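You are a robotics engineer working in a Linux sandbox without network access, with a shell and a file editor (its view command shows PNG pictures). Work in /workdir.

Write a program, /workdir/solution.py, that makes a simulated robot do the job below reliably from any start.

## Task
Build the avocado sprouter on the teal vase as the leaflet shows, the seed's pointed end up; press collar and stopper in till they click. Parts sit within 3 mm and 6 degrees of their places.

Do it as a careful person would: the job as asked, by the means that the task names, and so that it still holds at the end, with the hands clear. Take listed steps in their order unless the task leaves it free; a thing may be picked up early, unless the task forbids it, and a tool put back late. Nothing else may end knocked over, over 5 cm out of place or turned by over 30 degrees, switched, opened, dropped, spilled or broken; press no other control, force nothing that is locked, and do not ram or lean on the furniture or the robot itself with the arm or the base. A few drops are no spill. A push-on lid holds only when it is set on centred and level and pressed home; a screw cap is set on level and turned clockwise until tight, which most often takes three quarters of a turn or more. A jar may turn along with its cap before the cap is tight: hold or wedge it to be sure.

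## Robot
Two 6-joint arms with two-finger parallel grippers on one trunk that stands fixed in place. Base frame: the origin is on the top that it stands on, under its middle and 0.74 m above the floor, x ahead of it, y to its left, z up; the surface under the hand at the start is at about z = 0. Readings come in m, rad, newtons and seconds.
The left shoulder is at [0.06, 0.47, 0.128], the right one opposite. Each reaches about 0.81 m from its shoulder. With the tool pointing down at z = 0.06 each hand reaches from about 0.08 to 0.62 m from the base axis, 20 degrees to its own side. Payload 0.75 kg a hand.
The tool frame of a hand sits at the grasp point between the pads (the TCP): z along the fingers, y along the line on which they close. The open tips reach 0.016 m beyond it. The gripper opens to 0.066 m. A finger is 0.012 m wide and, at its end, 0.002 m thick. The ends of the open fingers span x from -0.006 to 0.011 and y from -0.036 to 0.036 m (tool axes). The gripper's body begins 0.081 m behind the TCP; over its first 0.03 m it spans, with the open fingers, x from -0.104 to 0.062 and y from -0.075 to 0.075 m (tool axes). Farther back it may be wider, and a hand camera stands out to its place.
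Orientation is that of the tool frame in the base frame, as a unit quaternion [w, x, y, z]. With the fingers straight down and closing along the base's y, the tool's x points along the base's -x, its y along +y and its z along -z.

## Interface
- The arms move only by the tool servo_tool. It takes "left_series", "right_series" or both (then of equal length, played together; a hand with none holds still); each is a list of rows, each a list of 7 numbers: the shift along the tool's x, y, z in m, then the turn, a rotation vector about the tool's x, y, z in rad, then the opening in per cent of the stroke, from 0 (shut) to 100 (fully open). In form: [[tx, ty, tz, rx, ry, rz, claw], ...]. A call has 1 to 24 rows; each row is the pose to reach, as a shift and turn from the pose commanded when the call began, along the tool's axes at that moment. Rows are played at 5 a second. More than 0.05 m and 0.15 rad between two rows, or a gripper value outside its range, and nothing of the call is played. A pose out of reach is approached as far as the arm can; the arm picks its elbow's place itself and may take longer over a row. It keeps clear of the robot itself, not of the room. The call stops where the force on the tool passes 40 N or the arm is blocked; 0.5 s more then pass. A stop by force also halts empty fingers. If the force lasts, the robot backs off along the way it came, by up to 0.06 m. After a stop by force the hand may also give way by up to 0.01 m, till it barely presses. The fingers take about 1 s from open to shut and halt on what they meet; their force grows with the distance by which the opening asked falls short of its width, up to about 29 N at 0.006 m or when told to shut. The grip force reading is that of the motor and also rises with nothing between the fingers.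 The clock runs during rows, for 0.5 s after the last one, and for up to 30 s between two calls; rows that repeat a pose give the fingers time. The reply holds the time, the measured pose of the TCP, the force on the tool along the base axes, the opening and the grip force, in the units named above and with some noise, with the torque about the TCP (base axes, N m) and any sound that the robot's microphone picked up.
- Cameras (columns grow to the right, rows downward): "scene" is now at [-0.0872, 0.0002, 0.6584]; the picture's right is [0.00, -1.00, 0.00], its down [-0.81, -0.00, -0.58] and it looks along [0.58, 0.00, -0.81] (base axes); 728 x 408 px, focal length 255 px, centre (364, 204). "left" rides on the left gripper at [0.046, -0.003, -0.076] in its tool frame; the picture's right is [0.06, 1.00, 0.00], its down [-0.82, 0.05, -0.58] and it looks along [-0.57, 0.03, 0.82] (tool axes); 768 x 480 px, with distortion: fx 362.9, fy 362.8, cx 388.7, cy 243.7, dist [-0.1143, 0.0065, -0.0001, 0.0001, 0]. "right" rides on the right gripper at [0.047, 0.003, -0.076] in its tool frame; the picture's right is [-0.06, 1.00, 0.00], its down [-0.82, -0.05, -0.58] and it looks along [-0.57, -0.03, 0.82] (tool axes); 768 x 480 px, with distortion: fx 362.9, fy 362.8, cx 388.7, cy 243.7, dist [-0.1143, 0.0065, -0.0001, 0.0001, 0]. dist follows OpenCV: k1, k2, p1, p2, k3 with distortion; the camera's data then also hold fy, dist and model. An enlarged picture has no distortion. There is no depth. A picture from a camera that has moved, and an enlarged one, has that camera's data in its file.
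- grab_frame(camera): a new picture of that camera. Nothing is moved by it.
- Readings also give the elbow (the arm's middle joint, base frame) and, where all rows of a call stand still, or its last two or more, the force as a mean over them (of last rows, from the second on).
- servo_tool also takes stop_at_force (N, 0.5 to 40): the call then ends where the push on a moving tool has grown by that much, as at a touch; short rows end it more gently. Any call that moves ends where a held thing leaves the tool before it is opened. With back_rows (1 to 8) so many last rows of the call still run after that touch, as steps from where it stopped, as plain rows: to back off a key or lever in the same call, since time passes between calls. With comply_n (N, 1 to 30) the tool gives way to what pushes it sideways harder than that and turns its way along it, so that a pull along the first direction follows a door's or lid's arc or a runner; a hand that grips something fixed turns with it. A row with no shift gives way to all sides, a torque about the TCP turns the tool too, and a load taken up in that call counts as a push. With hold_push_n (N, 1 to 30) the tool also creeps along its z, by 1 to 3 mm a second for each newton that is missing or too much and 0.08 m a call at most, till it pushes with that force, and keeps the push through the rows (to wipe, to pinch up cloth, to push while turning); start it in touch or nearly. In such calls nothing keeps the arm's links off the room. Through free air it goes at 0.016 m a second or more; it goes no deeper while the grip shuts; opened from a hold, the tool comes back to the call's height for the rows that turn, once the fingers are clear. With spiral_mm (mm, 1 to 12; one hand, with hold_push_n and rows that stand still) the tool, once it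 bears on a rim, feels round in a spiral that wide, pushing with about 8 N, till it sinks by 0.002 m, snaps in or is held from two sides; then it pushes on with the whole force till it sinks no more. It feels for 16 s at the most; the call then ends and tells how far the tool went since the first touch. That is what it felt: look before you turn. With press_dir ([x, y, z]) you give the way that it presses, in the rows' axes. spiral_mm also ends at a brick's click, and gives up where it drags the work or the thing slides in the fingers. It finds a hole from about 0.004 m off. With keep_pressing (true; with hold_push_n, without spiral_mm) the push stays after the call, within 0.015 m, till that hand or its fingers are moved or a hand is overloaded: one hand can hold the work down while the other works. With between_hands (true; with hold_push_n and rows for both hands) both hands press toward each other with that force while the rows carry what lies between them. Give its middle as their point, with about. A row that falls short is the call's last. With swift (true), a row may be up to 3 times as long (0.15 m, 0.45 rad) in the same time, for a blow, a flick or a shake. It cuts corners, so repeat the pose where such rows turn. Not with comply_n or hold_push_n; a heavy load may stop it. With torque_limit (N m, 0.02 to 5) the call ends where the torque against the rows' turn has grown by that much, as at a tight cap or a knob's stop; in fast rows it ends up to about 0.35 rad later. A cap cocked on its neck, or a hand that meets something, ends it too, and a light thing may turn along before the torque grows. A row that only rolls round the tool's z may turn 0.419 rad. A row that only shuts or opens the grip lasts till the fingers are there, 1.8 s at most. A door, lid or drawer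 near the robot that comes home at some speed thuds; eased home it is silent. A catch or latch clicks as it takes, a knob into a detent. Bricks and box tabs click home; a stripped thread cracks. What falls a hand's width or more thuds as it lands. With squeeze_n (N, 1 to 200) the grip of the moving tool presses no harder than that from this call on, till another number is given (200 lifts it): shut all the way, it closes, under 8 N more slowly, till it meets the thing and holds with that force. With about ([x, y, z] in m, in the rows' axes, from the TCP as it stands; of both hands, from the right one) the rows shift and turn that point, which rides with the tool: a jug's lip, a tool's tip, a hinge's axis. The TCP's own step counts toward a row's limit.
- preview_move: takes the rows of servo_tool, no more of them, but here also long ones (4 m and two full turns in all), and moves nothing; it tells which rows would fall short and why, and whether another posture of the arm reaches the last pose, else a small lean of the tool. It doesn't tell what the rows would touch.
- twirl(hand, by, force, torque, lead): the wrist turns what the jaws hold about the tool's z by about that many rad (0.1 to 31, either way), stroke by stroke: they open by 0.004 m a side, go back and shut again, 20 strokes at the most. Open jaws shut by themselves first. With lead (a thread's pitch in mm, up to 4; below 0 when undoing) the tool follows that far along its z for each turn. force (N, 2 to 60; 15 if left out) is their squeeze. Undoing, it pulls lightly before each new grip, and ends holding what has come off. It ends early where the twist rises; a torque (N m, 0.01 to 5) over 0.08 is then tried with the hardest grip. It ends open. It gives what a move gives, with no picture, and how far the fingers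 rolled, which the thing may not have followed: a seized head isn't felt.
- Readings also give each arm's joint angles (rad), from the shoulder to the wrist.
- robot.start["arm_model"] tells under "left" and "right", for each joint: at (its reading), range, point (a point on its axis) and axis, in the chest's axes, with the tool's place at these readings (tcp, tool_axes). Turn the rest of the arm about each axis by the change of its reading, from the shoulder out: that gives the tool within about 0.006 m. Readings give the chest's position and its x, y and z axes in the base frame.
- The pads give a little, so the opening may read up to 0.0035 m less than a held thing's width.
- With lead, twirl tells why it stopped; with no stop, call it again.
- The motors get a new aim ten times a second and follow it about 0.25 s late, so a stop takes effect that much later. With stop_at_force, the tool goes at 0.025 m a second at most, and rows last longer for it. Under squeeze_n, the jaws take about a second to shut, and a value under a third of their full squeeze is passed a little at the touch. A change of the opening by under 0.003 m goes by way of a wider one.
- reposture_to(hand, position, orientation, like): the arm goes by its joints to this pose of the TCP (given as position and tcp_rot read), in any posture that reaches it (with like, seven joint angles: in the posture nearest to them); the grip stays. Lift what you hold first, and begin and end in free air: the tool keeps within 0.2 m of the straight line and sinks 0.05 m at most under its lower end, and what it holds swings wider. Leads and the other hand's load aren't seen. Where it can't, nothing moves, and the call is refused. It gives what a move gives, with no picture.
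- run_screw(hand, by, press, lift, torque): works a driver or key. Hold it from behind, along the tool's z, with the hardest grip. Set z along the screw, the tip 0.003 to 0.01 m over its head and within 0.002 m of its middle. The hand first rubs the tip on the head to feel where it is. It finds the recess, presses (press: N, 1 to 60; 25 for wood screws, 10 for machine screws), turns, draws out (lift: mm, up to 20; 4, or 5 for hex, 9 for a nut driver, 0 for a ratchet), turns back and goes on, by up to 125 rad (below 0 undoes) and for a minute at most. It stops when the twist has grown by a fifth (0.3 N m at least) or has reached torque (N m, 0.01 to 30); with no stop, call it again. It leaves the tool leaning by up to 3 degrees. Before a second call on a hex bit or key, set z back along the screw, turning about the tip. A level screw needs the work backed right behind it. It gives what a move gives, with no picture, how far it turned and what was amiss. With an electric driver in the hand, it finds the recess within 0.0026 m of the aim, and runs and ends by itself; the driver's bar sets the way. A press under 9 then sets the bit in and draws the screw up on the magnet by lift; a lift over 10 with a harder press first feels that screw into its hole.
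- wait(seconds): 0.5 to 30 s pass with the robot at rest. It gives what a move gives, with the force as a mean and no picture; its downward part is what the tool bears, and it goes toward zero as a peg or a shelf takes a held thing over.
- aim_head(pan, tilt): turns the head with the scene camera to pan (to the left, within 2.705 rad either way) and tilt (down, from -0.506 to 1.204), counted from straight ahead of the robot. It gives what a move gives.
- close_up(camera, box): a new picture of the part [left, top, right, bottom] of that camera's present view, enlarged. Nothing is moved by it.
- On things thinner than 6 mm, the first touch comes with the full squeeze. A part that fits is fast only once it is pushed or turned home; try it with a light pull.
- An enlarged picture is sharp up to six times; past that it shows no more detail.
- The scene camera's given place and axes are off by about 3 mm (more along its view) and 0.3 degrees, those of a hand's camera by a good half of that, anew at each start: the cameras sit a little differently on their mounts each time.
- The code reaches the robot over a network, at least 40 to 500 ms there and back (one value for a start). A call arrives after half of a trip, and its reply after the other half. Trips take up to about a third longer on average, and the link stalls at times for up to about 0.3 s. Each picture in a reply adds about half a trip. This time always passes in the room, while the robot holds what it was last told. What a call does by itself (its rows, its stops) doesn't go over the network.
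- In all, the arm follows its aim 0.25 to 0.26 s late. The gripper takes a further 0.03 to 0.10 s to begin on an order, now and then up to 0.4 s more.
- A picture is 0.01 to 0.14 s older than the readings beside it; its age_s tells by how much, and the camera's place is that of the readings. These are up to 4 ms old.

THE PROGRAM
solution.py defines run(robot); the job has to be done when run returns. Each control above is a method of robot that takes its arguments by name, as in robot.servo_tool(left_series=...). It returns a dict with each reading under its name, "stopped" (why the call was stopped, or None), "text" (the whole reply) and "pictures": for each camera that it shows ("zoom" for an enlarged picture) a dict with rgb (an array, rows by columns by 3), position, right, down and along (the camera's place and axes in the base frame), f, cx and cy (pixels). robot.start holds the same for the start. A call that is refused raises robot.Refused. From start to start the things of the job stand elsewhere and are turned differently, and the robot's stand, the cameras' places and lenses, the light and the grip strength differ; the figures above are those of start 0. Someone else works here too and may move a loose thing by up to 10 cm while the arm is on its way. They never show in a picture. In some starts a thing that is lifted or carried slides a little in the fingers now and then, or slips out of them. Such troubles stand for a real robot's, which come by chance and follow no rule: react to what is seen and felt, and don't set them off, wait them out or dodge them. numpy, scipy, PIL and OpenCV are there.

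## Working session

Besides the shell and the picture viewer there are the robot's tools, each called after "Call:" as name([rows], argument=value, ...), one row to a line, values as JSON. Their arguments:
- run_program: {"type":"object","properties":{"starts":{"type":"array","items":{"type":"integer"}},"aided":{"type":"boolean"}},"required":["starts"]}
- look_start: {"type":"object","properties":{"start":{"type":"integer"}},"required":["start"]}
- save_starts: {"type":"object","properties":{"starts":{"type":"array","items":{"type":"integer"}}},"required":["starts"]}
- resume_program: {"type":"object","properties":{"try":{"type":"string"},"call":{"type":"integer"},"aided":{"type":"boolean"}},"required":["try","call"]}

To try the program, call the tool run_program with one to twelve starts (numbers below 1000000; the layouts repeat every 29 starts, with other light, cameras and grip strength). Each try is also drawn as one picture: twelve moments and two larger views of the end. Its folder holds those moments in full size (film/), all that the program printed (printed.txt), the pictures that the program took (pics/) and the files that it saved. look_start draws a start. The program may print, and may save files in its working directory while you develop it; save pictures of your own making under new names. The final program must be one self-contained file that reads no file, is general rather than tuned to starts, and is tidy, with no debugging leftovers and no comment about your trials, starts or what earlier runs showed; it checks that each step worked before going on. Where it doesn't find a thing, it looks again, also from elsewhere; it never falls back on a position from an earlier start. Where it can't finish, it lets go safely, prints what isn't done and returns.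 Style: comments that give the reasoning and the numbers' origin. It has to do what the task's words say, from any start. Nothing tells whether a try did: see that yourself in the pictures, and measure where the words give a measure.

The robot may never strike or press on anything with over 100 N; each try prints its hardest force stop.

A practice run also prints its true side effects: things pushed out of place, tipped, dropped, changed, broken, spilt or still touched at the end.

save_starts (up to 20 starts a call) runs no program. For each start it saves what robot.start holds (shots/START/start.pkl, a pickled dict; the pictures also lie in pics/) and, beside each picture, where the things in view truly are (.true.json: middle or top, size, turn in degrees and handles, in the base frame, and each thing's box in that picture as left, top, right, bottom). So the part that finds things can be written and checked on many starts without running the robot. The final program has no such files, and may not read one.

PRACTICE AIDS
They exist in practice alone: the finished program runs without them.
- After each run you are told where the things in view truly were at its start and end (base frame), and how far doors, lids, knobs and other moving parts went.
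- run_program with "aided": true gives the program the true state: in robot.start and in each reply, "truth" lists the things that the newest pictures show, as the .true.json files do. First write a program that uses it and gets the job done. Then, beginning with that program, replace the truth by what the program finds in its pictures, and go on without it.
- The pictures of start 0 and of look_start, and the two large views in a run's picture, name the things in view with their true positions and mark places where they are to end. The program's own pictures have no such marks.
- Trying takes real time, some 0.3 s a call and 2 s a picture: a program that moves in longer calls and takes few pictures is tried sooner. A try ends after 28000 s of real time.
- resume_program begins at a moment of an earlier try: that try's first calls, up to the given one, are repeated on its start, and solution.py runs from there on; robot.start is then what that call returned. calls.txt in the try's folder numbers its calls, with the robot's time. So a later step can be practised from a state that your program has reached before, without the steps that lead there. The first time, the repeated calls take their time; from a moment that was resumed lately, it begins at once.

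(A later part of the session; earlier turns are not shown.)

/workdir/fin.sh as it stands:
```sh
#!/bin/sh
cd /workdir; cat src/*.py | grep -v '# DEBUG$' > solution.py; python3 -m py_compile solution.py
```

```bash
cd /workdir && ./fin.sh && wc -l solution.py && sed -n 1,520p solution.py
```

```text
2154 solution.py
"""Builds the avocado sprouter on its vase: collar, cradle, seed, dome and stopper.

The head finds everything on the table, and the wood's grain calibrates the soft arms. Each part
is found by fitting its outline to pictures: where it lies, how it sits in the fingers, and how
it sits on the vase afterwards. The catches of collar and stopper are pressed until they are heard
to click. After any setback the arms stand clear, and the work goes on from a fresh look.
"""

from collections import Counter, namedtuple
from contextlib import suppress
from copy import copy
from itertools import product

import cv2
import numpy as np
from scipy.spatial.transform import Rotation

MM = 0.001
DEG = np.pi / 180
UP = np.array([0.0, 0.0, 1.0])
LEVEL = np.eye(3)[:2]


class Setback(Exception):
    """A step did not work; the job looks at the table afresh and tries again."""


class Slid(Setback):
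    """The held part has shifted in the fingers; only its move needs planning again."""


# ------------------------------------------------------------------ geometry

def turn(vector):
    """Rotation matrices of rotation vectors."""
    vector = np.asarray(vector, float)
    return Rotation.from_rotvec(vector.reshape(-1, 3)).as_matrix().reshape(vector.shape + (3,))


def turn_vector(matrix):
    return Rotation.from_matrix(matrix).as_rotvec()


def about_y(angle):
    return turn(np.multiply.outer(angle, [0.0, 1.0, 0.0]))


def about_z(angle):
    return turn(np.multiply.outer(angle, UP))


def apply(matrices, vectors):
    return np.einsum("...ij,...j->...i", matrices, vectors)


def length(vectors):
    return np.linalg.norm(vectors, axis=-1)


def unit(vectors):
    return vectors / np.maximum(length(vectors), 1e-12)[..., None]


def angle_between(a, b):
    return np.arctan2(length(np.cross(a, b)), a @ b)


def swing(a, b):
    """The smallest rotation that takes direction a to direction b."""
    axis = np.cross(a, b)
    if length(axis) < 1e-9:
        axis = np.cross(a, np.eye(3)[np.argmin(np.abs(a))])
    return turn(unit(axis) * angle_between(a, b))


def heading(angle):
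    """Level unit vectors, counted from straight ahead towards the left."""
    return np.stack([np.cos(angle), np.sin(angle), 0 * angle], -1)


def bearing(vector):
    return np.arctan2(vector[1], vector[0])


def on_plane(origin, rays, z=0.0):
    """Where rays meet the level plane at height z."""
    return origin + rays * ((z - origin[..., 2]) / np.minimum(rays[..., 2], -1e-3))[..., None]


def level_grid(low, count, step, z=0.0):
    """Points of a level grid; rows run along x and columns along y."""
    x, y = np.meshgrid(low[0] + step * np.arange(count[0]),
                       low[1] + step * np.arange(count[1]), indexing="ij")
    return np.stack([x, y, np.full_like(x, z)], -1)


# ------------------------------------------------------------------ pictures

def sample(image, pixels):
    """Interpolated values at a 2-D array of (column, row) places; zero outside."""
    return cv2.remap(image, pixels.astype(np.float32), None, cv2.INTER_LINEAR)


def blur(image, sigma):
    return cv2.GaussianBlur(image, (0, 0), sigma)


def disc(radius):
    return cv2.getStructuringElement(cv2.MORPH_ELLIPSE, (2 * int(radius) + 1,) * 2)


def grown(mask, radius):
    return cv2.dilate(np.uint8(mask), disc(radius)) > 0


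class View:
    """A picture with its camera; p and R are replaced by the calibrated pose."""

    def __init__(self, picture):
        self.rgb = picture["rgb"]
        self.log = np.log(self.rgb.astype(np.float32) + 12)  # the offset tames grain in the dark
        self.p = np.array(picture["position"], float)
        axes = np.array([picture[key] for key in ("right", "down", "along")]).T
        self.R = Rotation.from_matrix(axes).as_matrix()
        self.focal = np.array([picture["f"], picture.get("fy", picture["f"])])
        self.centre = np.array([picture["cx"], picture["cy"]]) - 0.5
        self.radial = np.array(picture.get("dist", np.zeros(5)))[[0, 1, 4]]
        self.size = np.array(self.rgb.shape[1::-1])
        # 1 where the picture can be used: off its border and not behind the fingers.
        self.open = np.zeros(self.rgb.shape[:2], np.float32)
        self.open[3:-3, 3:-3] = 1

    def _stretch(self, xy):
        # The lens polynomial folds back far outside the picture, hence the cap.
        r2 = np.minimum((xy * xy).sum(-1, keepdims=True), 3.0)
        return 1 + r2 * (self.radial[0] + r2 * (self.radial[1] + r2 * self.radial[2]))

    def project(self, points, pose=None):
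        p, R = pose or (self.p, self.R)
        local = (points - p) @ R
        xy = local[..., :2] / np.maximum(local[..., 2:], 1e-3)
        if self.radial.any():
            xy = xy * self._stretch(xy)
        return xy * self.focal + self.centre

    def rays(self, pixels):
        seen = (np.asarray(pixels, float) - self.centre) / self.focal
        xy = seen
        for _ in range(12):
            xy = seen / self._stretch(xy)
        return unit(np.concatenate([xy, np.ones_like(xy[..., :1])], -1)) @ self.R.T

    def scale(self, point):
        """Pixels per metre at a point."""
        return self.focal[0] / max((point - self.p) @ self.R[:, 2], 0.02)

    def narrowed(self, point, share):
        """The same picture, for a thing at this point that has only this share of its width."""
        view = copy(self)
        view.focal = self.focal * [share, 1]
        view.centre = self.centre + self.project(point) - view.project(point)
        return view

    def shows(self, points):
        if not len(points):
            return np.zeros(0, bool)
        return sample(self.open, self.project(points[None]))[0] > 0.99

    def covered(self, points):
        """The pixels inside the outline of a cloud of points."""
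        pixels = np.clip(self.project(np.reshape(points, (-1, 3))), -5000, 5000)
        mask = np.zeros(self.open.shape, np.uint8)
        return cv2.fillConvexPoly(mask, cv2.convexHull(np.int32(pixels.round())), 1) > 0


# ------------------------------------------------------------------ the parts

class Shape:
    """A turned part. Its half section is a closed run of strokes of (radius, height) in mm,
    from the foot up the outside; a stroke is smooth, and strokes meet in visible creases."""

    def __init__(self, name, strokes, faint=(), glass=False):
        self.name, self.glass = name, glass
        strokes = [np.array(stroke, float).reshape(-1, 2) * MM for stroke in strokes]
        self.section = np.concatenate(strokes)
        self.radius, self.height = self.section.max(0)
        # Stacked drums (radius, low, high) that hold the part, for keeping clear of it.
        outside = self.section[:np.argmax(self.section[:, 1]) + 1]
        levels = np.linspace(0, self.height, 2 + int(self.height / 0.025))
        self.drums = [(np.interp(np.linspace(low, high, 9), *outside.T[::-1]).max(), low, high)
                      for low, high in zip(levels, levels[1:])]
        ends = [stroke[:1] for stroke in strokes[1:] + strokes[:1]]
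        self.flanks = [self._flank(np.concatenate(pair)) for pair in zip(strokes, ends)]
        # Inner walls have an outline only in glass.
        self.flanks = [flank for flank in self.flanks if glass or flank[1][:, 0].max() > 0]
        self.creases = [stroke[0] for i, stroke in enumerate(strokes)
                        if stroke[0, 0] > 0 and i not in faint]

    def _flank(self, corners):
        """Points and outward normals along one stroke."""
        sides = np.diff(corners, axis=0)
        run = np.r_[0, np.cumsum(length(sides))]
        count = max(1, int(run[-1] / (self.radius / 14)))
        at = (np.arange(count) + 0.5) * run[-1] / count
        normals = unit(sides[:, ::-1] * [1, -1])
        middles = (run[1:] + run[:-1]) / 2
        return (np.stack([np.interp(at, run, c) for c in corners.T], -1),
                unit(np.stack([np.interp(at, middles, c) for c in normals.T], -1)))

    def edges(self, eye):
        """Points on the creases and the outline seen from eye, and the way across each edge."""
        ring = heading(np.linspace(0, 2 * np.pi, 72, endpoint=False))
        reach, ahead = np.hypot(*eye[:2]) + 1e-9, bearing(eye)
        points, across = [], []
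        for radius, height in self.creases:
            points.append(ring * radius + UP * height)
            across.append(unit(np.cross(np.cross(UP, ring), eye - points[-1])))
        for place, normal in self.flanks:
            # The outline is where the surface turns away from the eye. It is sought round
            # the axis where it runs lengthwise, and along the section where it runs round.
            level = (normal * place).sum(1) - normal[:, 1] * eye[2]
            cosine = level / (reach * normal[:, 0] + 1e-12)
            rows = np.flatnonzero(np.abs(cosine) < 1)
            found = [(place[rows], normal[rows], heading(ahead + side * np.arccos(cosine[rows])))
                     for side in (-1, 1)]
            facing = np.outer(normal[:, 0], ring @ eye) - level[:, None]
            rows, columns = np.nonzero(facing[1:] * facing[:-1] < 0)
            share = facing[rows, columns] / (facing[rows, columns] - facing[rows + 1, columns])
            found.append((place[rows] + share[:, None] * (place[rows + 1] - place[rows]),
                          unit(normal[rows] + normal[rows + 1]), ring[columns]))
            for at, out, way in found:
                points.append(way * at[:, :1] + UP * at[:, 1:])
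                across.append(way * out[:, :1] + UP * out[:, 1:])
        return np.concatenate(points), np.concatenate(across)

    def hides(self, points, eye):
        """Whether the wall lies between each point and the eye (ray against cone, side by side)."""
        if self.glass:
            return np.zeros(len(points), bool)
        way = unit(eye - points)
        r0, z0 = self.section.T
        dr, dz = (np.roll(self.section, -1, 0) - self.section).T
        dz = np.where(np.abs(dz) < 1e-6, 1e-6, dz)
        start, growth = r0 + (points[:, 2:] - z0) * dr / dz, way[:, 2:] * dr / dz
        a = (way[:, :2] ** 2).sum(1, keepdims=True) - growth ** 2
        b = (way[:, :2] * points[:, :2]).sum(1, keepdims=True) - start * growth
        c = (points[:, :2] ** 2).sum(1, keepdims=True) - start ** 2
        square = b * b - a * c
        hidden = np.zeros(len(points), bool)
        for side in (-1, 1):
            far = (-b + side * np.sqrt(np.abs(square))) / (a + 1e-12)
            share = (points[:, 2:] + far * way[:, 2:] - z0) / dz
            # Grazing hits are the outline itself, not something in front of it.
            steep = square > (0.2 * (r0 + share * dr)) ** 2 * (1 + (dr / dz) ** 2)
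            hidden |= (steep & (far > 0.3 * MM) & (share >= 0) & (share <= 1)).any(1)
        return hidden


class Body:
    """A part with the middle of its foot at p and its axis pointing to its top."""

    def __init__(self, shape, p, axis=UP, score=0.0):
        self.shape, self.p, self.axis = shape, np.array(p, float), unit(np.array(axis, float))
        self.score = float(score)  # the share of its edges that the pictures confirmed

    def at(self, height):
        return self.p + self.axis * height

    @property
    def middle(self):
        return self.at(self.shape.height / 2)

    def carried(self, p, R):
        """The body, given in the frame (p, R), in the frame outside."""
        return Body(self.shape, p + R @ self.p, R @ self.axis, self.score)

    def within(self, p, R):
        """The body in the frame (p, R)."""
        return self.carried(-R.T @ p, R.T)

    def surface(self):
        ring = heading(np.arange(24) * np.pi / 12) @ swing(UP, self.axis).T
        section = self.shape.section[:, None]
        return (self.p + section[..., :1] * ring + section[..., 1:] * self.axis).reshape(-1, 3)

    def hides(self, points, eye):
        R = swing(UP, self.axis)
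        return self.shape.hides((points - self.p) @ R, (eye - self.p) @ R)

    def facing(self, eye):
        """The edges that the body itself does not hide from the eye."""
        R = swing(UP, self.axis)
        points, across = self.shape.edges((eye - self.p) @ R)
        keep = ~self.shape.hides(points, (eye - self.p) @ R)
        return self.p + points[keep] @ R.T, across[keep] @ R.T

    def edges(self, view, others=()):
        """The edges that this view can show."""
        points, across = self.facing(view.p)
        keep = view.shows(points)
        for body in others:
            keep[keep] = ~body.hides(points[keep], view.p)
        return points[keep], across[keep]

    def share_seen(self, view, others=()):
        return len(self.edges(view, others)[0]) / max(len(self.facing(view.p)[0]), 1)


# The kit's half sections, measured in calibrated pictures from several sides.
VASE = Shape("vase", [(0, 0), [(38, 0), (44, 10), (47.2, 22), (47.5, 38), (45.5, 56), (40.9, 76),
                               (33.5, 94), (30.1, 103.5)],
                      (29.5, 112), (24.9, 110.3), (24.9, 100), (0, 100)], faint=(1, 4))
COLLAR = Shape("collar", [(20.6, 0), (22.4, 0), (24.3, 2), (24.3, 8.3), (28.9, 8.3), (28.8, 22),
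                          (21.6, 22), (20.6, 21.2)], faint=(3, 6))
CRADLE = Shape("cradle", [(4, 0), (17.6, 0), (19.8, 2), (19.8, 8.8), (23.6, 8.8), (23.6, 17.9),
                          (22.8, 19), (19.6, 19), (13, 6), (4, 6)], faint=(2, 3))
SEED = Shape("seed", [(0, 0), [(7.6, 0), (11.9, 2.5), (15.1, 7), (16.7, 13), (17.15, 19),
                               (16.25, 26), (13.9, 33), (9.9, 39), (5, 43), (2, 44.1)],
                      (0, 44.4)], faint=(1,))
DOME = Shape("dome", [(24.4, 0), [(27.5, 0), (27.5, 51), (26.9, 55), (24.1, 63), (17.8, 70)],
                      (11.1, 75), (11.1, 83), (8.1, 83),
                      [(8.1, 73.3), (15.6, 68), (21.4, 62), (23.7, 54), (24.3, 50)]],
             faint=(2,), glass=True)
STOPPER = Shape("stopper", [(0, 0), (5.8, 0), (7.4, 2), (7.4, 9.1), (13, 9.1), (13, 21.1), (11, 23),
                            (0, 23)], faint=(2, 3))
PARTS = (COLLAR, CRADLE, SEED, DOME, STOPPER)  # in the leaflet's order
CLICKING = (COLLAR, STOPPER)
# What centres each part, and how high its foot then stands over that thing's foot.
SEATS = {COLLAR: (VASE, 103.5 * MM), CRADLE: (COLLAR, 13.2 * MM), SEED: (CRADLE, 6 * MM),
         DOME: (CRADLE, 8.8 * MM), STOPPER: (DOME, 73.9 * MM)}
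# How far down each part the fingertips reach: 2 mm short of the rim that it sinks into,
# and on the dome well down its straight wall, for its tapering shoulder gives no hold.
TIP_HEIGHTS = {COLLAR: 11 * MM, CRADLE: 10.8 * MM, SEED: 15.2 * MM, DOME: 25 * MM,
               STOPPER: 11.3 * MM}


class Pile:
    """The vase with some parts in their seats, as one shape."""
    name, radius, height = VASE.name, VASE.radius, VASE.height

    def __init__(self, parts):
        self.members = {VASE: Body(VASE, np.zeros(3))}
        for shape in parts:
            support, height = SEATS[shape]
            self.members[shape] = Body(shape, self.members[support].at(height))
        self.section = np.concatenate([shape.section + body.p[1:]
                                       for shape, body in self.members.items()])

    def edges(self, eye):
        found = [(body.p, *shape.edges(eye - body.p)) for shape, body in self.members.items()]
        return (np.concatenate([p + points for p, points, _ in found]),
                np.concatenate([across for _, _, across in found]))

    def hides(self, points, eye):
        return np.any([body.hides(points, eye) for body in self.members.values()], 0)


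def plug_depth(shape):
    """How far below its support's top a seated part's foot is."""
    support, height = SEATS[shape]
    return support.height - height


# ------------------------------------------------------------------ fitting parts to pictures

FOUND = 0.45  # a part's score is 0.6 to 1 where it is, and under 0.3 on the bare table
FINEST = 0.3 * MM  # about how true the parts' sections are


def score_of(body):
    return body.score


def edge_pixels(view, points, across):
    """Where edge points show, and the way that their edges run in the picture."""
    pixels = view.project(points)
    ahead = view.project(points + 1e-4 * np.cross(across, unit(view.p - points)))
    return pixels, unit(ahead - pixels)


def slide(bodies, view, reach, others=(), plane=LEVEL):
    """Each body moved in a plane, by up to reach, to where most of its edges meet one that
    runs the same way. This is good to a millimetre or two, which is near enough for fit."""
    shrink = min(1.0, 1.3 / (view.scale(bodies[0].middle) * MM))
    small, usable = (cv2.resize(image, None, fx=shrink, fy=shrink, interpolation=cv2.INTER_AREA)
                     for image in (view.log, view.open))
    down, right = np.gradient(blur(small, 0.6), axis=(0, 1))
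    # Squared as complex numbers, slopes are the same whichever side of the edge is brighter.
    ways = ((down - 1j * right) ** 2).sum(2) * (cv2.erode(usable, disc(2)) > 0.99)
    # An edge counts by how it stands out from the slopes beside it, so a soft shadow's hardly does.
    steep = np.abs(ways)
    ways *= np.clip(steep / (blur(steep, 1.5) + 1e-9) - 0.8, 0, 1) / (steep + 0.04 ** 2)
    field = blur(np.dstack([ways.real, ways.imag]).astype(np.float32), 1.3)
    count = 2 * int(reach / (1.3 * MM)) + 1
    shifts = level_grid([-reach, -reach], (count, count), 2 * reach / (count - 1))
    shifts = shifts.reshape(-1, 3)[:, :2] @ plane
    moved = []
    for body in bodies:
        points, across = (part[::2] for part in body.edges(view, others))
        if len(points) > 8:
            along = (edge_pixels(view, points, across)[1] @ [1, 1j]) ** 2
            found = sample(field, (view.project(points + shifts[:, None]) + 0.5) * shrink - 0.5)
            match = (found[..., 0] @ along.real + found[..., 1] @ along.imag) / len(points)
            body = Body(body.shape, body.p + shifts[np.argmax(match)], body.axis, match.max())
        moved.append(body)
    return moved


def edge_offsets(view, points, across, reach):
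    """How far (m) across each edge point the picture's nearest good edge lies, and its weight."""
    pixels, along = edge_pixels(view, points, across)
    normal = along[:, ::-1] * [1, -1]
    gain = ((view.project(points + 1e-4 * across) - pixels) * normal).sum(1) / 1e-4
    spread = np.maximum(reach * np.abs(gain), 0.8)
    half = int(np.clip(2.2 * np.median(spread), 14, 45)) + 5
    steps = np.arange(-half, half + 1)
    line = pixels[:, None] + steps[:, None] * normal[:, None]
    run = int(np.clip(np.median(np.abs(gain)) * MM, 2, 4))  # about a millimetre either way
    colour = np.mean([sample(view.log, line + k * along[:, None]) for k in range(-run, run + 1)], 0)
    # The wider slope is taken off, so that soft shadows and wood grain count for little.
    kernel = np.array([[0.15, 0.2, -0.35, -0.55, 0, 0.55, 0.35, -0.2, -0.15]], np.float32)
    strength = length(cv2.filter2D(colour, -1, kernel))
    usable = cv2.erode(sample(view.open, line), np.ones((1, 9), np.uint8)) > 0.99
    before, here, after = strength[:, 3:-5], strength[:, 4:-4], strength[:, 5:-3]
    # The kernel rings beside a strong edge; only the strongest answer within 4 px is a peak.
    highest = cv2.dilate(strength, np.ones((1, 9), np.uint8))[:, 4:-4]
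    peak = (here >= before) & (here > after) & (here > 0.55 * highest) & usable[:, 4:-4]
    noise = np.percentile(here, 30) + 0.002
    clear = here ** 4 / (here ** 4 + (3.5 * noise) ** 4)
    worth = peak * clear * np.exp(-0.5 * (steps[4:-4] / spread[:, None]) ** 2)
    best = np.arange(len(points)), np.argmax(worth * here ** 0.3, 1)
    bend = np.minimum(before[best] + after[best] - 2 * here[best], -1e-6)
    offset = steps[4:-4][best[1]] + np.clip((before[best] - after[best]) / (2 * bend), -1, 1)
    return offset / gain, peak[best] * clear[best]


def edge_width(window, scale):
    """How far (m) an edge may miss and still count; never much under a pixel."""
    return max(window / 2, 0.7 / scale)


def fit(guess, views, shift, lean, reach=2.5 * MM, others=()):
    """Pull a body onto its edges in the views. shift (m) and lean (rad) tell how far the
    guess may be off along and about the base axes; as matrices, along their columns."""
    slack = np.zeros((6, 6))
    for block, given in ((slice(0, 3), shift), (slice(3, 6), lean)):
        slack[block, block] = given if np.ndim(given) == 2 else np.eye(3) * given
    body, state = Body(guess.shape, guess.p, guess.axis), np.zeros(6)
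    for window in np.geomspace(reach, FINEST, 6):
        rows, misses, weights, widths = [], [], [], []
        for view in views:
            points, across = body.edges(view, others)
            if len(points) < 8:
                continue
            miss, weight = edge_offsets(view, points, across, window)
            rows.append(np.c_[across, np.cross(points - body.middle, across)] @ slack)
            misses.append(miss)
            weights.append(weight)
            widths.append(np.full(len(miss), edge_width(window, view.scale(body.middle))))
        if not rows:
            return body
        rows, misses, weights, widths = map(np.concatenate, (rows, misses, weights, widths))
        step = np.zeros(6)
        for _ in range(5):
            trust = weights / (1 + ((misses - rows @ step) / widths) ** 2)
            # Neighbouring points err together, so about nine of them count as one.
            weighted = rows.T * trust / (3 * widths) ** 2
            step = np.linalg.solve(weighted @ rows + np.eye(6), weighted @ misses - state)
        state += step
        change = slack @ state
        axis = turn(change[3:]) @ guess.axis
        score = np.mean(weights * (np.abs(misses - rows @ step) < 1.6 * widths))
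        body = Body(guess.shape, guess.middle + change[:3] - axis * guess.shape.height / 2,
                    axis, score)
    return body


def refit(guess, views, shift, lean, tips, others=(), plane=LEVEL):
    """Like fit, but the part may also have slid in a plane and tipped by one of the rotation
    vectors tips. That is believed only where it fits clearly better."""
    found = fit(guess, views, shift, lean, others=others)
    tipped = [Body(guess.shape, guess.middle - axis * guess.shape.height / 2, axis)
              for axis in turn(tips) @ guess.axis]
    tipped = sorted(slide(tipped, views[0], 12 * MM, others, plane), key=score_of)[-3:]
    rival = max((fit(body, views, 2.5 * shift, 2.5 * lean, others=others) for body in tipped),
                key=score_of)
    return rival if rival.score > found.score + 0.07 else found


def vouched(body, view, others):
    """The body with a stricter score, for telling whether it is there at all. An edge that
    another thing explains proves nothing, and a few edges alone would fit almost anything."""
    points, across = body.edges(view, others)
    scale = view.scale(body.middle)
    for other in others:
        rest = [thing for thing in others if thing is not other]
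        theirs = view.project(other.edges(view, rest)[0])
        own = (length(view.project(points)[:, None] - theirs) > 1.5 * MM * scale).all(1)
        points, across = points[own], across[own]
    if len(points) < 8:
        return Body(body.shape, body.p, body.axis)
    miss, weight = edge_offsets(view, points, across, FINEST)
    hits = weight @ (np.abs(miss) < 1.6 * edge_width(FINEST, scale))
    return Body(body.shape, body.p, body.axis,
                hits / max(len(points), 0.5 * len(body.facing(view.p)[0])))


# ------------------------------------------------------------------ the arms

STROKE = 66 * MM
# Half the band (rad) in which each joint's friction holds it against its command, a little
# under what reversing the joint shows, so that making up for it never overshoots.
STICTION = np.array([1.5, 9.5, 5.0, 1.5, 2.0, 1.5]) * 1e-3
MOST_TILT = 3 * DEG  # half of what the task allows a part
# Joint ranges used: inside the stops, and off the stretched elbow and the straight wrist,
# where the robot's own solver would fall short.
JOINT_LOW = np.array([-2.6, -1.2, 0.55, -1.75, 0.25, -2.85])
JOINT_HIGH = np.array([2.6, 1.12, 2.9, 1.75, 2.08, 2.85])
# Per arm: the six joints' offsets, the shift and tilt of its foot, and the shift and turn of
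# the camera on its mount. These are their usual sizes, which put a hand 2 to 6 degrees off.
```

```bash
cd /workdir && sed -n 520,1110p solution.py
```

```text
# the camera on its mount. These are their usual sizes, which put a hand 2 to 6 degrees off.
ARM_DOUBT = np.repeat([DEG, 3 * DEG, 2.5 * MM, 0.35 * DEG, 1.2 * MM, 0.2 * DEG], 3)
# Corners of the +y finger's tip and root in the tool frame, with y counted from its pad;
# triangulated from the hand camera at four openings.
FINGER = np.array([[-0.8, 0, 15], [8.4, 0, 15.6], [-0.8, 1.7, 15], [8.4, 1.7, 15.6],
                   [-22.4, 4.8, -51.6], [22, 4.8, -51.6], [-22, 20, -51.6],
                   [22.5, 29.8, -51.6]]) * MM
PAD = np.array([3.8, 0, 12]) * MM  # where the pads bear, in the tool frame


class Link:
    """The robot's calls, with a refusal as a setback and with an ear on the catches."""

    def __init__(self, robot):
        self.robot, self.start = robot, robot.start
        self.clicks = 0  # catches that have snapped in and have not popped out again

    def call(self, name, **arguments):
        try:
            reply = getattr(self.robot, name)(**arguments)
        except self.robot.Refused as refusal:
            raise Setback(f"{name} was refused: {refusal}") from refusal
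        for sound in (reply.get("heard") or "").split(", "):
            self.clicks = max(0, self.clicks + {"snap": 1, "pop": -1}.get(sound, 0))
        return reply

    def picture(self, camera, box=None):
        if box is None:
            return View(self.call("grab_frame", camera=camera)["pictures"][camera])
        box = [int(value) for value in box]
        return View(self.call("close_up", camera=camera, box=box)["pictures"]["zoom"])


class Fingers:
    """The outline of both fingers in the tool frame, in a form that fit takes for a shape."""
    height = 0.0

    def __init__(self, width):
        self.corners = np.array([(FINGER + [0, width / 2, 0]) * [1, side, 1] for side in (-1, 1)])

    def edges(self, eye):
        starts = self.corners[:, [0, 0, 3]]
        runs = (self.corners[:, [1, 4, 7]] - starts) * [[0.85], [0.4], [0.4]]
        points = starts + np.multiply.outer(np.linspace(0.15, 1, 20), runs)
        return points.reshape(-1, 3), unit(np.cross(runs, eye - points)).reshape(-1, 3)

    @staticmethod
    def hides(points, eye):
        return np.zeros(len(points), bool)


def hand_axes(yaw, pitch):
    """The tool pointing down, then leant by pitch to point along yaw, with the camera below."""
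    return about_z(yaw) @ about_y(np.pi - np.asarray(pitch))


class Chain:
    """An arm's links. Joints are kept with the right arm's signs, which makes both arms alike."""

    def __init__(self, start, side):
        model = start["arm_model"][side]
        points = np.array(model["point"] + [model["tcp"]]) + start["chest position"]
        sign = np.sign(model["axis"][0][2])
        self.signs = np.array([sign, 1, 1, sign, 1, sign])
        self.shoulder, self.stand = points[1], np.eye(3)
        self.links = length(np.diff(points[[1, 3, 5, 7]], axis=0))
        upper = about_z(-sign * model["at"][0]) @ (points[3] - points[1])
        self.crook = np.arctan2(upper[0], upper[2]) - model["at"][1]

    def frames(self, q):
        """Shoulder, elbow, wrist and TCP, the six joint axes and the tool's axes."""
        waist = self.stand @ about_z(q[..., 0])
        forearm = waist @ about_y(q[..., 1] + q[..., 2]) @ about_z(q[..., 3])
        tool = forearm @ about_y(q[..., 4]) @ about_z(q[..., 5])
        elbow = self.shoulder + (waist @ about_y(q[..., 1] + self.crook))[..., 2] * self.links[0]
        wrist = elbow + forearm[..., 2] * self.links[1]
        points = [self.shoulder + 0 * elbow, elbow, wrist, wrist + tool[..., 2] * self.links[2]]
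        axes = [waist[..., 2], waist[..., 1], waist[..., 1],
                forearm[..., 2], forearm[..., 1], tool[..., 2]]
        return np.stack(points, -2), np.stack(axes, -2), tool

    def forward(self, q):
        points, _, tool = self.frames(q)
        return points[..., 3, :], tool

    def inverse(self, p, R):
        """Joints for a pose, elbow up; a pose out of reach gives the stretched elbow."""
        upper, fore, hand = self.links
        wrist, R = (p - R[..., 2] * hand - self.shoulder) @ self.stand, self.stand.T @ R
        waist = np.arctan2(wrist[..., 1], wrist[..., 0])
        cosine = np.clip((length(wrist) ** 2 - upper ** 2 - fore ** 2) / (2 * upper * fore), -1, 1)
        bend = np.arccos(cosine)
        lean = np.arctan2(length(wrist[..., :2]), wrist[..., 2]) \
            - np.arctan2(fore * np.sin(bend), upper + fore * cosine)
        M = np.swapaxes(about_z(waist) @ about_y(lean + bend), -1, -2) @ R
        return np.stack([waist, lean - self.crook, bend + self.crook,
                         np.arctan2(M[..., 1, 2], M[..., 0, 2]),
                         np.arccos(np.clip(M[..., 2, 2], -1, 1)),
                         np.arctan2(M[..., 2, 1], -M[..., 2, 0])], -1)

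    def sharpen(self, q, p, R):
        """Joint readings come rounded to 0.1 degree; the pose, read to 0.1 mm, refines them."""
        points, axes, tool = self.frames(q)
        slopes = np.c_[np.cross(axes, points[3] - points[[0, 0, 1, 2, 2, 2]]), axes]
        weight = 1 / np.repeat([0.05 * MM, 1e-3], 3)
        miss = np.r_[np.r_[p - points[3], turn_vector(R @ tool.T)] * weight, np.zeros(6)]
        rows = np.r_[(slopes * weight).T, np.eye(6) / 1e-3]
        return q + np.linalg.lstsq(rows, miss, rcond=None)[0]


class Arm(Chain):
    """One arm. Its poses and joints are the true ones; the motors' are called read."""

    def __init__(self, link, side):
        super().__init__(link.start, side)
        self.link, self.side = link, side
        self.nominal = Chain(link.start, side)  # as the robot believes it to be
        self.errors, self.calibrated = np.zeros(len(ARM_DOUBT)), False
        self.opening = STROKE
        self.load = None  # the held part, in the tool frame
        self.note(link.start)
        self.aim = self.read.copy()  # the joints last commanded
        self.wound = np.zeros(6)  # how far each command leads its joint
        self.lens = View(link.start["pictures"][side])
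        p, R = self.nominal.forward(self.read)
        self.mount = R.T @ (self.lens.p - p), R.T @ self.lens.R  # the camera in the tool frame
        self.remount = np.zeros(3)  # how far it truly sits from there

    def adopt(self, errors):
        self.errors = errors
        self.shoulder, self.stand = self.nominal.shoulder + errors[6:9], turn(errors[9:12])

    def camera(self, read, errors=None):
        """The camera's true pose at these readings; either may be a stack of several."""
        offsets, *errors = np.split(self.errors if errors is None else errors, [6, 9, 12, 15], -1)
        (p, R), shoulder = self.nominal.forward(read + offsets), self.nominal.shoulder
        p = p + apply(R, self.mount[0] + self.remount + errors[2])
        return (shoulder + errors[0] + apply(turn(errors[1]), p - shoulder),
                turn(errors[1]) @ R @ turn(errors[3]) @ self.mount[1])

    def read_joints(self, q):
        return q - self.errors[:6]

    def leeway(self, q):
        """How far (rad) the nearest joint is from the end of its range."""
        read = self.read_joints(q)
        return np.minimum(read - JOINT_LOW, JOINT_HIGH - read).min(-1)

    @property
    def joints(self):
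        return self.read + self.errors[:6]

    @property
    def pose(self):
        return self.forward(self.joints)

    @property
    def holding(self):
        """Whether the fingers are still as far apart as the load could keep them."""
        return self.width > 0.7 * self.load.shape.radius

    @property
    def claw(self):
        return float(np.clip(100 * self.opening / STROKE, 0, 100))

    def note(self, reply):
        w, *xyz = reply[self.side + "_tcp_rot"]
        q = np.array(reply[self.side + "_joint angles"])[[0, 1, 3, 4, 5, 6]] * self.signs
        self.read = self.nominal.sharpen(q, np.array(reply[self.side + "_position"]),
                                         Rotation.from_quat([*xyz, w]).as_matrix())
        self.width = reply[self.side + "_grip_width"]
        self.force = np.array(reply[self.side + "_wrist_force"])
        self.stopped = reply["stopped"] or ("out of reach" if "short" in reply["text"] else None)

    def rows(self, aims):
        """Rows that lead from the present command through the given read joints."""
        p0, R0 = self.nominal.forward(self.aim)
        return [[*map(float, R0.T @ (p - p0)), *map(float, turn_vector(R0.T @ R)), self.claw]
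                for p, R in zip(*self.nominal.forward(np.array(aims)))]

    def servo(self, rows):
        self.note(self.link.call("servo_tool", **{self.side + "_series": rows}))

    def play(self, aims):
        """Command the given read joints, one a row."""
        for first in range(0, len(aims), 24):
            batch, before = aims[first:first + 24], self.read
            self.servo(self.rows(batch))
            if self.stopped:
                # After a stop the robot takes up its command from where the arm is.
                self.aim, self.wound = self.read.copy(), np.zeros(6)
                raise Setback(f"the {self.side} arm was stopped: {self.stopped}")
            self.wound = np.clip(self.wound + (batch[-1] - self.aim) - (self.read - before),
                                 -STICTION, STICTION)
            last = batch[-1] - (batch[-4] if len(batch) > 3 else self.aim)
            driven = (np.abs(self.read - before) > 0.004) & (np.abs(last) > 0.004)
            self.wound[driven] = (np.sign(last) * STICTION)[driven]
            self.aim = np.array(batch[-1])

    def follow(self, path, speed=0.15):
        """Run through true joints at about speed (m/s), easing in and out."""
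        path = between(np.r_[[self.read], self.read_joints(np.array(path))], 0.02)
        p, R = self.nominal.forward(path)
        # A row lasts 0.2 s; the 0.11 rad keep it under the 0.15 that a row may turn.
        cost = np.max([length(np.diff(p, axis=0)) / (0.2 * speed),
                       length(turn_vector(np.swapaxes(R[:-1], 1, 2) @ R[1:])) / 0.11,
                       np.abs(np.diff(path, axis=0)).max(1) / 0.13], 0)
        run = np.r_[0, np.cumsum(cost)]
        pace = np.r_[0.4, np.ones(int(np.ceil(run[-1]))), 0.55, 0.25, 0.08, 0]
        at = np.cumsum(pace) * run[-1] / pace.sum()
        stations = np.stack([np.interp(at, run, joint) for joint in path.T], -1)
        aims, lead = [], self.wound
        for station, step in zip(stations, np.diff(stations, axis=0, prepend=[self.read])):
            lead = np.clip(lead + step / 0.002 * STICTION, -STICTION, STICTION)
            aims.append(station + lead)
        self.play(aims)
        # In free air the command leads by the friction alone; this keeps errors from adding up.
        self.aim = self.read + self.wound

    def glide(self, p, R, speed=0.04):
        """A straight move of the TCP."""
        now_p, now_R = self.pose
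        shares = np.linspace(0, 1, 3 + int(length(p - now_p) / 0.01))[1:]
        self.follow(self.inverse(now_p + np.outer(shares, p - now_p),
                                 turn(np.outer(shares, turn_vector(R @ now_R.T))) @ now_R), speed)

    def bend(self):
        """Draw a stretched arm in, level and slowly, since its joints move fast there."""
        for _ in range(4):
            if self.read[2] < 0.85:
                R = self.nominal.forward(self.aim)[1]
                step = R.T @ (2 * MM * UP - 5 * MM * heading(self.read[0]))
                self.servo([[*map(float, step * k), 0, 0, 0, self.claw]
                            for k in (1, 2, 3, 4, 5, 6, 6)])
                self.aim = self.read.copy()

    def tip(self, pose=None):
        """The point that has to be placed exactly: the held part's foot, or else the pads."""
        p, R = pose or self.pose
        return p + R @ (PAD if self.load is None else self.load.p)

    def flexed(self, q, shift, weights=1.0, first=2):
        """True joints that shift the tip from q by the elbow and wrist (or the wrist) alone."""
        goal, q, probes = self.tip(self.forward(q)) + shift, q.copy(), np.eye(6)[first:5] * 1e-4
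        for _ in range(3):
            tip = self.tip(self.forward(q))
            slopes = (self.tip(self.forward(q + probes)) - tip) / 1e-4 * weights
            q[first:5] += np.linalg.lstsq(slopes.T, (goal - tip) * weights, rcond=None)[0]
        return q

    def tilt(self, q, R):
        return length(turn_vector(self.forward(q)[1] @ R.T))

    def nudge(self, shift, R, stir=0.0):
        """One short move of the tip, in two circles of radius stir if that is given. The heavy
        joints stick and then jump by millimetres, so they rest, and the hand leans a little
        off the axes R instead."""
        now = self.joints
        goal = self.flexed(now, shift)
        if -0.006 < (goal - now)[2] * np.sign(self.wound[2]) < 0 and abs(shift[2]) < MM:
            goal = self.flexed(now, shift, np.array([1, 1, 0.3]), 3)
        if self.tilt(goal, R) > MOST_TILT:
            goal = self.inverse(self.tip() + shift - self.tip((0, R)), R)
        miss = self.read_joints(goal) - self.read
        # Joints that are within a milliradian are left as they are wound, except for the
        # shoulder, which would give way as soon as the elbow moves.
        need = np.clip((np.abs(miss) - 0.0007) / 0.001, 0, 1)
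        step = miss + need * (np.sign(miss) * STICTION - self.wound)
        step[1] -= (1 - need[1]) * self.wound[1]
        count = 10 if stir else 1 + int(np.abs(step).max() / 0.02)
        rows = np.arange(1, count + 2)
        aims = self.aim + np.outer(np.minimum(rows / count, 1), step)
        if stir:
            levers = length(self.tip() - self.frames(now)[0][2]) * np.array([np.sin(now[4]), 1])
            swell = np.minimum(np.minimum(rows, count + 1 - rows) / 2, 1)[:, None]
            aims[:, 3:5] += swell * heading(rows * 4 * np.pi / count)[:, :2] \
                * (stir / levers + STICTION[3:5])
        self.play(aims)

    def settle(self, goal, R, within):
        """Nudge the tip to goal, to within so much along the base's axes."""
        for step in range(10):
            miss = goal - self.tip()
            # Every move lands some 0.6 mm off by chance, so the demand eases as they add up.
            if length(miss / within) < 1 + 0.12 * step:
                return
            if miss[2] < 0 and self.force[2] > 18:  # more than friction shows
                raise Setback(f"the {self.side} hand has come down on something")
            self.nudge((0.75 if length(miss) > 1.5 * MM else 0.55) * miss, R)

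    def grip(self, opening):
        self.opening = opening
        self.play([self.aim] * 3)

    def sight_fingers(self):
        """The camera sits some 2 mm off on its mount; where the fingers show tells how."""
        view = self.link.picture(self.side, [150, 60, 620, 354])
        view.p, view.R = self.mount
        fingers, = slide([Body(Fingers(self.width), np.zeros(3))], view, 8 * MM)
        fingers = fit(fingers, [view], 3 * MM, 0, reach=1.5 * MM)
        if fingers.score > 0.8:
            self.remount = -fingers.p
        return fingers.score > 0.8

    def mask_fingers(self, view):
        view.p, view.R = self.mount[0] + self.remount, self.mount[1]
        shares = np.linspace(0, 1, 9)[:, None, None, None]
        for corners in Fingers(self.width).corners:
            points = corners * shares + corners[:, None] * (1 - shares)
            view.open[grown(view.covered(points), 2)] = 0
        view.p, view.R = self.camera(self.read)
        return view

    def look(self, box=None):
        """A picture of this hand's camera, or of a part of its view."""
        self.note(self.link.call("wait", seconds=0.5))  # the arm creeps on after a move
        view = self.link.picture(self.side, box)
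        view.read = self.read
        return self.mask_fingers(view)

    def look_at(self, *bodies):
        """An enlarged picture of these bodies."""
        points = np.concatenate([body.surface() for body in bodies])
        pixels, size = self.lens.project(points, self.camera(self.read)), self.lens.size
        low = np.clip(pixels.min(0) - 35, 0, size - 100)
        high = np.clip(pixels.max(0) + 35, low + 100, size)
        return self.look([*low, *high])


def between(path, step):
    """The path with points put in, so that no joint moves more than step between two."""
    pieces = [np.linspace(a, b, 2 + int(np.abs(b - a).max() / step))[1:]
              for a, b in zip(path[:-1], path[1:])]
    return np.concatenate([[path[0]], *pieces])


# ------------------------------------------------------------------ calibration on the wood grain

MAP_LOW, MAP_COUNT = np.array([-0.1, -0.64]), (760, 1180)  # the table, in cells of 1 mm
SCENE_DOUBT = np.repeat([3 * MM, 0.3 * DEG], 3)  # the scene camera's, from the data sheet

Record = namedtuple("Record", "arm read rays places firm whiten")


def tints(view):
    """Red over green and green over blue as logarithms, which shade leaves alone, and where
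    the picture is bright enough to tell them."""
    colour = blur(view.rgb.astype(np.float32), 1.0) + 2
    return np.log(colour[..., :2] / colour[..., 1:]), (colour.max(2) > 42) & (view.open > 0)


def wood_tint(view, places):
    """The tint that this camera gives the table; colours are judged against it."""
    tint, bright = tints(view)
    values = sample(np.dstack([tint, bright]).astype(np.float32), view.project(places[None]))[0]
    values = values[values[:, 2] > 0.99, :2]
    return np.median(values, 0) if len(values) > 50 else None


def on_map(image, places):
    return sample(image, (places[..., 1::-1] - np.float32(MAP_LOW[::-1])) / MM)


def grain(view, wood, cells, pose=None):
    """The wood's grain as seen at the cells of a millimetre grid, and where it is seen."""
    pixels = view.project(cells, pose)
    seen = (sample(wood, pixels) > 0.99).astype(np.float32)

    def mean(image, width):
        return blur(image * seen, width) / np.maximum(blur(seen, width), 1e-3)

    # The grain's lines lie some 8 mm apart; shadows are broader and noise is finer.
    shade = sample(view.log.mean(2), pixels)
    lines = mean(shade, 1.2) - mean(shade, 5)
    return lines * seen / np.sqrt(mean(lines ** 2, 15) + 0.005 ** 2), seen


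def bare_wood(view):
    tint, bright = tints(view)
    wood = bright & (np.abs(tint - view.wood) < [0.14, 0.3]).all(2)
    return cv2.erode(wood.astype(np.float32), np.ones((7, 7), np.uint8))


class Calibration:
    """The hands truly stand degrees off their readings. Matching the table's grain in hand
    pictures against the scene camera's map of it gives all cameras' and joints' errors."""

    def __init__(self, arms):
        self.arms = arms
        self.scene_errors = np.zeros(6)
        self.records = []
        self.wood = {}  # by camera
        self.eye = self.lines = self.seen = self.bare = None

    def chart(self, plan, bare):
        """Make the map, from a picture that has not been corrected yet."""
        self.eye = plan.p
        self.lines, self.seen = grain(plan, bare_wood(plan) * bare, plan.cells)
        self.bare = plan.cells[::8, ::8][self.seen[::8, ::8] > 0]

    def correct(self, view):
        """Give a picture of the scene camera its calibrated pose."""
        view.p, view.R = view.p + self.scene_errors[:3], turn(self.scene_errors[3:]) @ view.R
        view.wood = self.wood.get("scene")
        return view

    def _true_places(self, places, errors):
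        """Where places on the map truly lie."""
        errors = errors[..., None, :]
        return on_plane(self.eye + errors[..., :3], apply(turn(errors[..., 3:]), places - self.eye))

    def drift(self, place):
        """How far the table's true place lies from this place on the map."""
        place = place[None] * [1, 1, 0]
        return (self._true_places(place, self.scene_errors) - place)[0]

    @staticmethod
    def _patch(pose):
        """A grid on the table below a hand camera."""
        p, R = pose
        half = min(0.24, 1.4 * p[2])
        return level_grid(p[:2] + R[:2, 2] * p[2] - half, [int(2 * half / MM)] * 2, MM)

    def _search(self, view, wood, pivot, doubt):
        """The likeliest pose of a camera that is off about its TCP by doubt times 4 degrees and
        8 mm. One line of grain is much like the next, so thousands of random poses each climb
        to a better match of their own, and the worse ones drop out round by round."""
        cells = self._patch((view.p, view.R))
        lines = grain(view, wood, cells)[0] * on_map(self.seen, cells)
        chance = np.random.default_rng(len(self.records))
        picks = chance.permutation(np.flatnonzero(np.abs(lines) > 0.8))[:400]
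        if len(picks) < 400:
            return view.p, view.R
        rays, signs = cells.reshape(-1, 3)[picks] - view.p, np.sign(lines.ravel()[picks])
        focus = view.p + rays.mean(0)  # turns about this point keep the middle of a match

        def poses(changes):
            R = turn(changes[:, 3:])
            return focus + changes[:, :3] + R @ (view.p - focus), R

        def likeness(changes, count):
            scores = []
            for batch in np.array_split(changes.reshape(-1, 6), 1 + changes.size // 12000):
                p, R = map(np.float32, poses(batch))
                places = on_plane(p[:, None], np.float32(rays[:count]) @ np.swapaxes(R, 1, 2))
                scores.append(on_map(self.lines, places) @ signs[:count])
            return np.concatenate(scores).reshape(changes.shape[:-1])

        changes = chance.normal(size=(100000, 6)) * np.repeat([8 * MM, 4 * DEG], 3)
        changes *= doubt * np.linspace(0, 1.5, len(changes))[:, None] ** 0.25
        changes[:, :3] += np.cross(changes[:, 3:], focus - pivot) - self.drift(focus)
        changes = changes[np.argsort(-likeness(changes, 120))[:3000]]
        strides = np.outer(np.linspace(0, 1, 8), np.repeat([1.8 * MM, 0.6 * DEG], 3))
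        while len(changes) > 1:
            brood = changes[:, None] + chance.normal(size=(len(changes), 8, 6)) * strides
            scores = likeness(brood, 400)
            better = np.argsort(-scores.max(1))[:int(0.6 * len(changes))]
            changes = brood[better, scores[better].argmax(1)]
        p, R = poses(changes)
        return p[0], R[0] @ view.R

    def _align(self, view, wood, pose):
        """Slide the picture onto the map. Gives how alike they then are and, for each tile of
        the table, a ray of the camera, its place on the map and how firmly the grain fixes it."""
        p, R = pose
        for soften in (2.5, 1.2, 0.6):
            cells = self._patch((p, R))
            lines, seen = grain(view, wood, cells, (p, R))
            mine, theirs = (np.dstack([image, *np.gradient(image, MM)])
                            for image in (blur(lines, soften), blur(self.lines, soften)))
            theirs = np.dstack([theirs, self.seen])
            use = cv2.erode(seen, np.ones((5, 5), np.uint8))[::3, ::3] > 0
            if use.sum() < 600:
                return 0.0, None
            mine, rays = mine[::3, ::3][use], (cells[::3, ::3][use] - p) @ R
            for _ in range(8):
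                way = rays @ R.T
                places = on_plane(p, way)
                there = on_map(theirs, places[None])[0]
                miss = mine[:, 0] - there[:, 0]
                weight = (there[:, 3] > 0.99) / (1 + (miss / 0.7) ** 2)
                rows = []
                for slope in (mine[:, 1:3], there[:, 1:3]):
                    slope = np.c_[slope, -(slope * way[:, :2]).sum(1) / way[:, 2]]
                    rows.append(np.c_[slope, np.cross(places - p, slope)])
                # Slopes that the two pictures do not share are noise. Left in, they would
                # brake the slide along the grain, where the true slopes are slight.
                shared, odd = (rows[0] + rows[1]) / 2, (rows[0] - rows[1]) / 2
                firm, noise = (shared.T * weight) @ shared, (odd.T * weight) @ odd
                most = np.abs(np.linalg.eigvals(np.linalg.solve(firm + np.eye(6), noise))).max()
                step = np.linalg.solve(firm - noise * 0.85 / max(most, 0.85) + np.eye(6),
                                       shared.T @ (weight * miss))
                p, R = p + step[:3], turn(step[3:]) @ R
                if p[2] < 0.02 or length(p - pose[0]) > 0.06:
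                    return 0.0, None
        if np.count_nonzero(weight) < 600:
            return 0.0, None
        tiles = np.unique(np.floor(places[:, :2] / (len(cells) * MM / 8)), axis=0,
                          return_inverse=True)[1].ravel()
        ties = []
        for tile in np.flatnonzero(np.bincount(tiles, weight > 0) > 40):
            at = (tiles == tile) & (weight > 0)
            if np.corrcoef(mine[at, 0], there[at, 0])[0, 1] < 0.7:
                continue
            firm = (mine[at, 1:3].T * weight[at]) @ there[at, 1:3]
            values, ways = np.linalg.eigh((firm + firm.T) / 2)
            values = np.maximum(values, 0.01 * abs(values[1]))
            pull = (mine[at, 1:3] + there[at, 1:3]).T @ (weight * miss)[at] / 2
            place = places[at].mean(0)
            doubt = np.sqrt(4 / values + (0.15 * MM) ** 2)
            ties.append(((place - p) @ R, place + np.r_[ways @ (pull @ ways / values), 0],
                         (ways / doubt).T))
        if len(ties) < 6:
            return 0.0, None
        alike = np.corrcoef(mine[weight > 0, 0], there[weight > 0, 0])[0, 1]
        return alike, [np.array(column) for column in zip(*ties)]

    def learnt(self, arm):
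        return sum(record.arm is arm for record in self.records)

    def learn(self, arm, view):
        """Add a hand picture to the calibration, if its grain is recognised."""
        if self.wood.get(arm.side) is None:
            self.wood[arm.side] = wood_tint(view, self.bare)
        view.wood = self.wood[arm.side]
        if view.wood is None:
            return
        wood = bare_wood(view)
        # Three pictures tie an arm down to a few millimetres.
        doubt = 1.0 if self.learnt(arm) < 3 else 0.3
        alike, ties = self._align(view, wood, self._search(view, wood, arm.pose[0], doubt))
        if alike < 0.7:  # a true match gives about 0.9
            return
        rays, places, firm = ties
        # The joint model leaves about 0.3 mm and 0.05 degrees of each pose unexplained.
        nudges = np.diag([0.3 * MM] * 3 + [0.05 * DEG] * 3)[:, None]
        way = rays @ view.R.T
        loose = apply(firm, (on_plane(view.p + nudges[..., :3], apply(turn(nudges[..., 3:]), way))
                             - on_plane(view.p, way))[..., :2]).reshape(6, -1)
        values, ways = np.linalg.eigh(np.eye(loose.shape[1]) + loose.T @ loose)
        self.records.append(Record(arm, view.read, rays, places, firm,
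                                   ways / np.sqrt(values) @ ways.T))
        # A match that is a whole line off leaves ten times the gaps that a true one does.
        while self.records and max(gaps := self._solve()) > 1.5:
            del self.records[np.argmax(gaps)]

    def _misses(self, errors):
        """Per record and row of errors, the weighted gaps between its rays and their places."""
        own = dict(zip(self.arms, np.split(errors[:, 6:], 2, 1)))
        for arm, read, rays, places, firm, whiten in self.records:
            p, R = arm.camera(read, own[arm])
            gap = on_plane(p[:, None], rays @ np.swapaxes(R, 1, 2)) \
                - self._true_places(places, errors[:, :6])
            yield apply(firm, gap[..., :2]).reshape(len(errors), -1) @ whiten

    def _solve(self):
        """Fit all errors to all records; gives the mean gap that is left in each."""
        doubt = np.r_[SCENE_DOUBT, ARM_DOUBT, ARM_DOUBT]
        state = np.concatenate([self.scene_errors] + [arm.errors for arm in self.arms]) / doubt
        probes = np.r_[np.zeros((1, len(state))), np.eye(len(state)) * 1e-3]
        for _ in range(8):
            parts = list(self._misses((state + probes) * doubt))
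            misses = np.concatenate(parts, 1)
            slopes = (misses[1:] - misses[0]) / 1e-3
            weighted = slopes / np.sqrt(1 + misses[0] ** 2)
            step = np.linalg.solve(weighted @ slopes.T + np.eye(len(state)),
                                   -weighted @ misses[0] - state)
            state += step
            if np.abs(step).max() < 0.005:
                break
        self.scene_errors, *own = np.split(state * doubt, [6, 6 + len(ARM_DOUBT)])
        for arm, errors in zip(self.arms, own):
            arm.adopt(errors)
        return [np.sqrt(np.mean(part[0] ** 2)) for part in parts]


# ------------------------------------------------------------------ keeping clear

TRAY_HALF = np.array([90, 120]) * MM
TRAY_FLOOR, TRAY_RIM, TRAY_WALL = 5 * MM, 14.5 * MM, 8 * MM
LEAFLET_WIDTH, LEAFLET_DEPTH, LEAFLET_TOP, LEAFLET_SLOPE = 0.42, 0.2, 0.265, 60 * DEG
WALL_AHEAD, WALL_RIGHT = 0.61, -0.605  # the table stands in a corner of the room
# Joints with the hand high over the arm's own side of the table, out of the head's view.
PARKED = np.array([0, -0.45, 1.55, 0, 1.7, 0])
STRAY = 0.1  # how far someone else may move a loose thing
POLE_FOOT, ARM_FOOT = 0.055, 0.11
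POLE = np.array([[0, 0, 0], [-0.13, 0, 0.65]])  # the mast that carries the head
# Balls (x, y, z, radius in mm) round the gripper's rail, its camera, the bracket opposite
# and its motor, in the tool frame; read off pictures of the hand.
GRIPPER = np.array(
    [(x, y, -92, 17) for x in (-20, -2, 16) for y in range(-62, 63, 25)]
```

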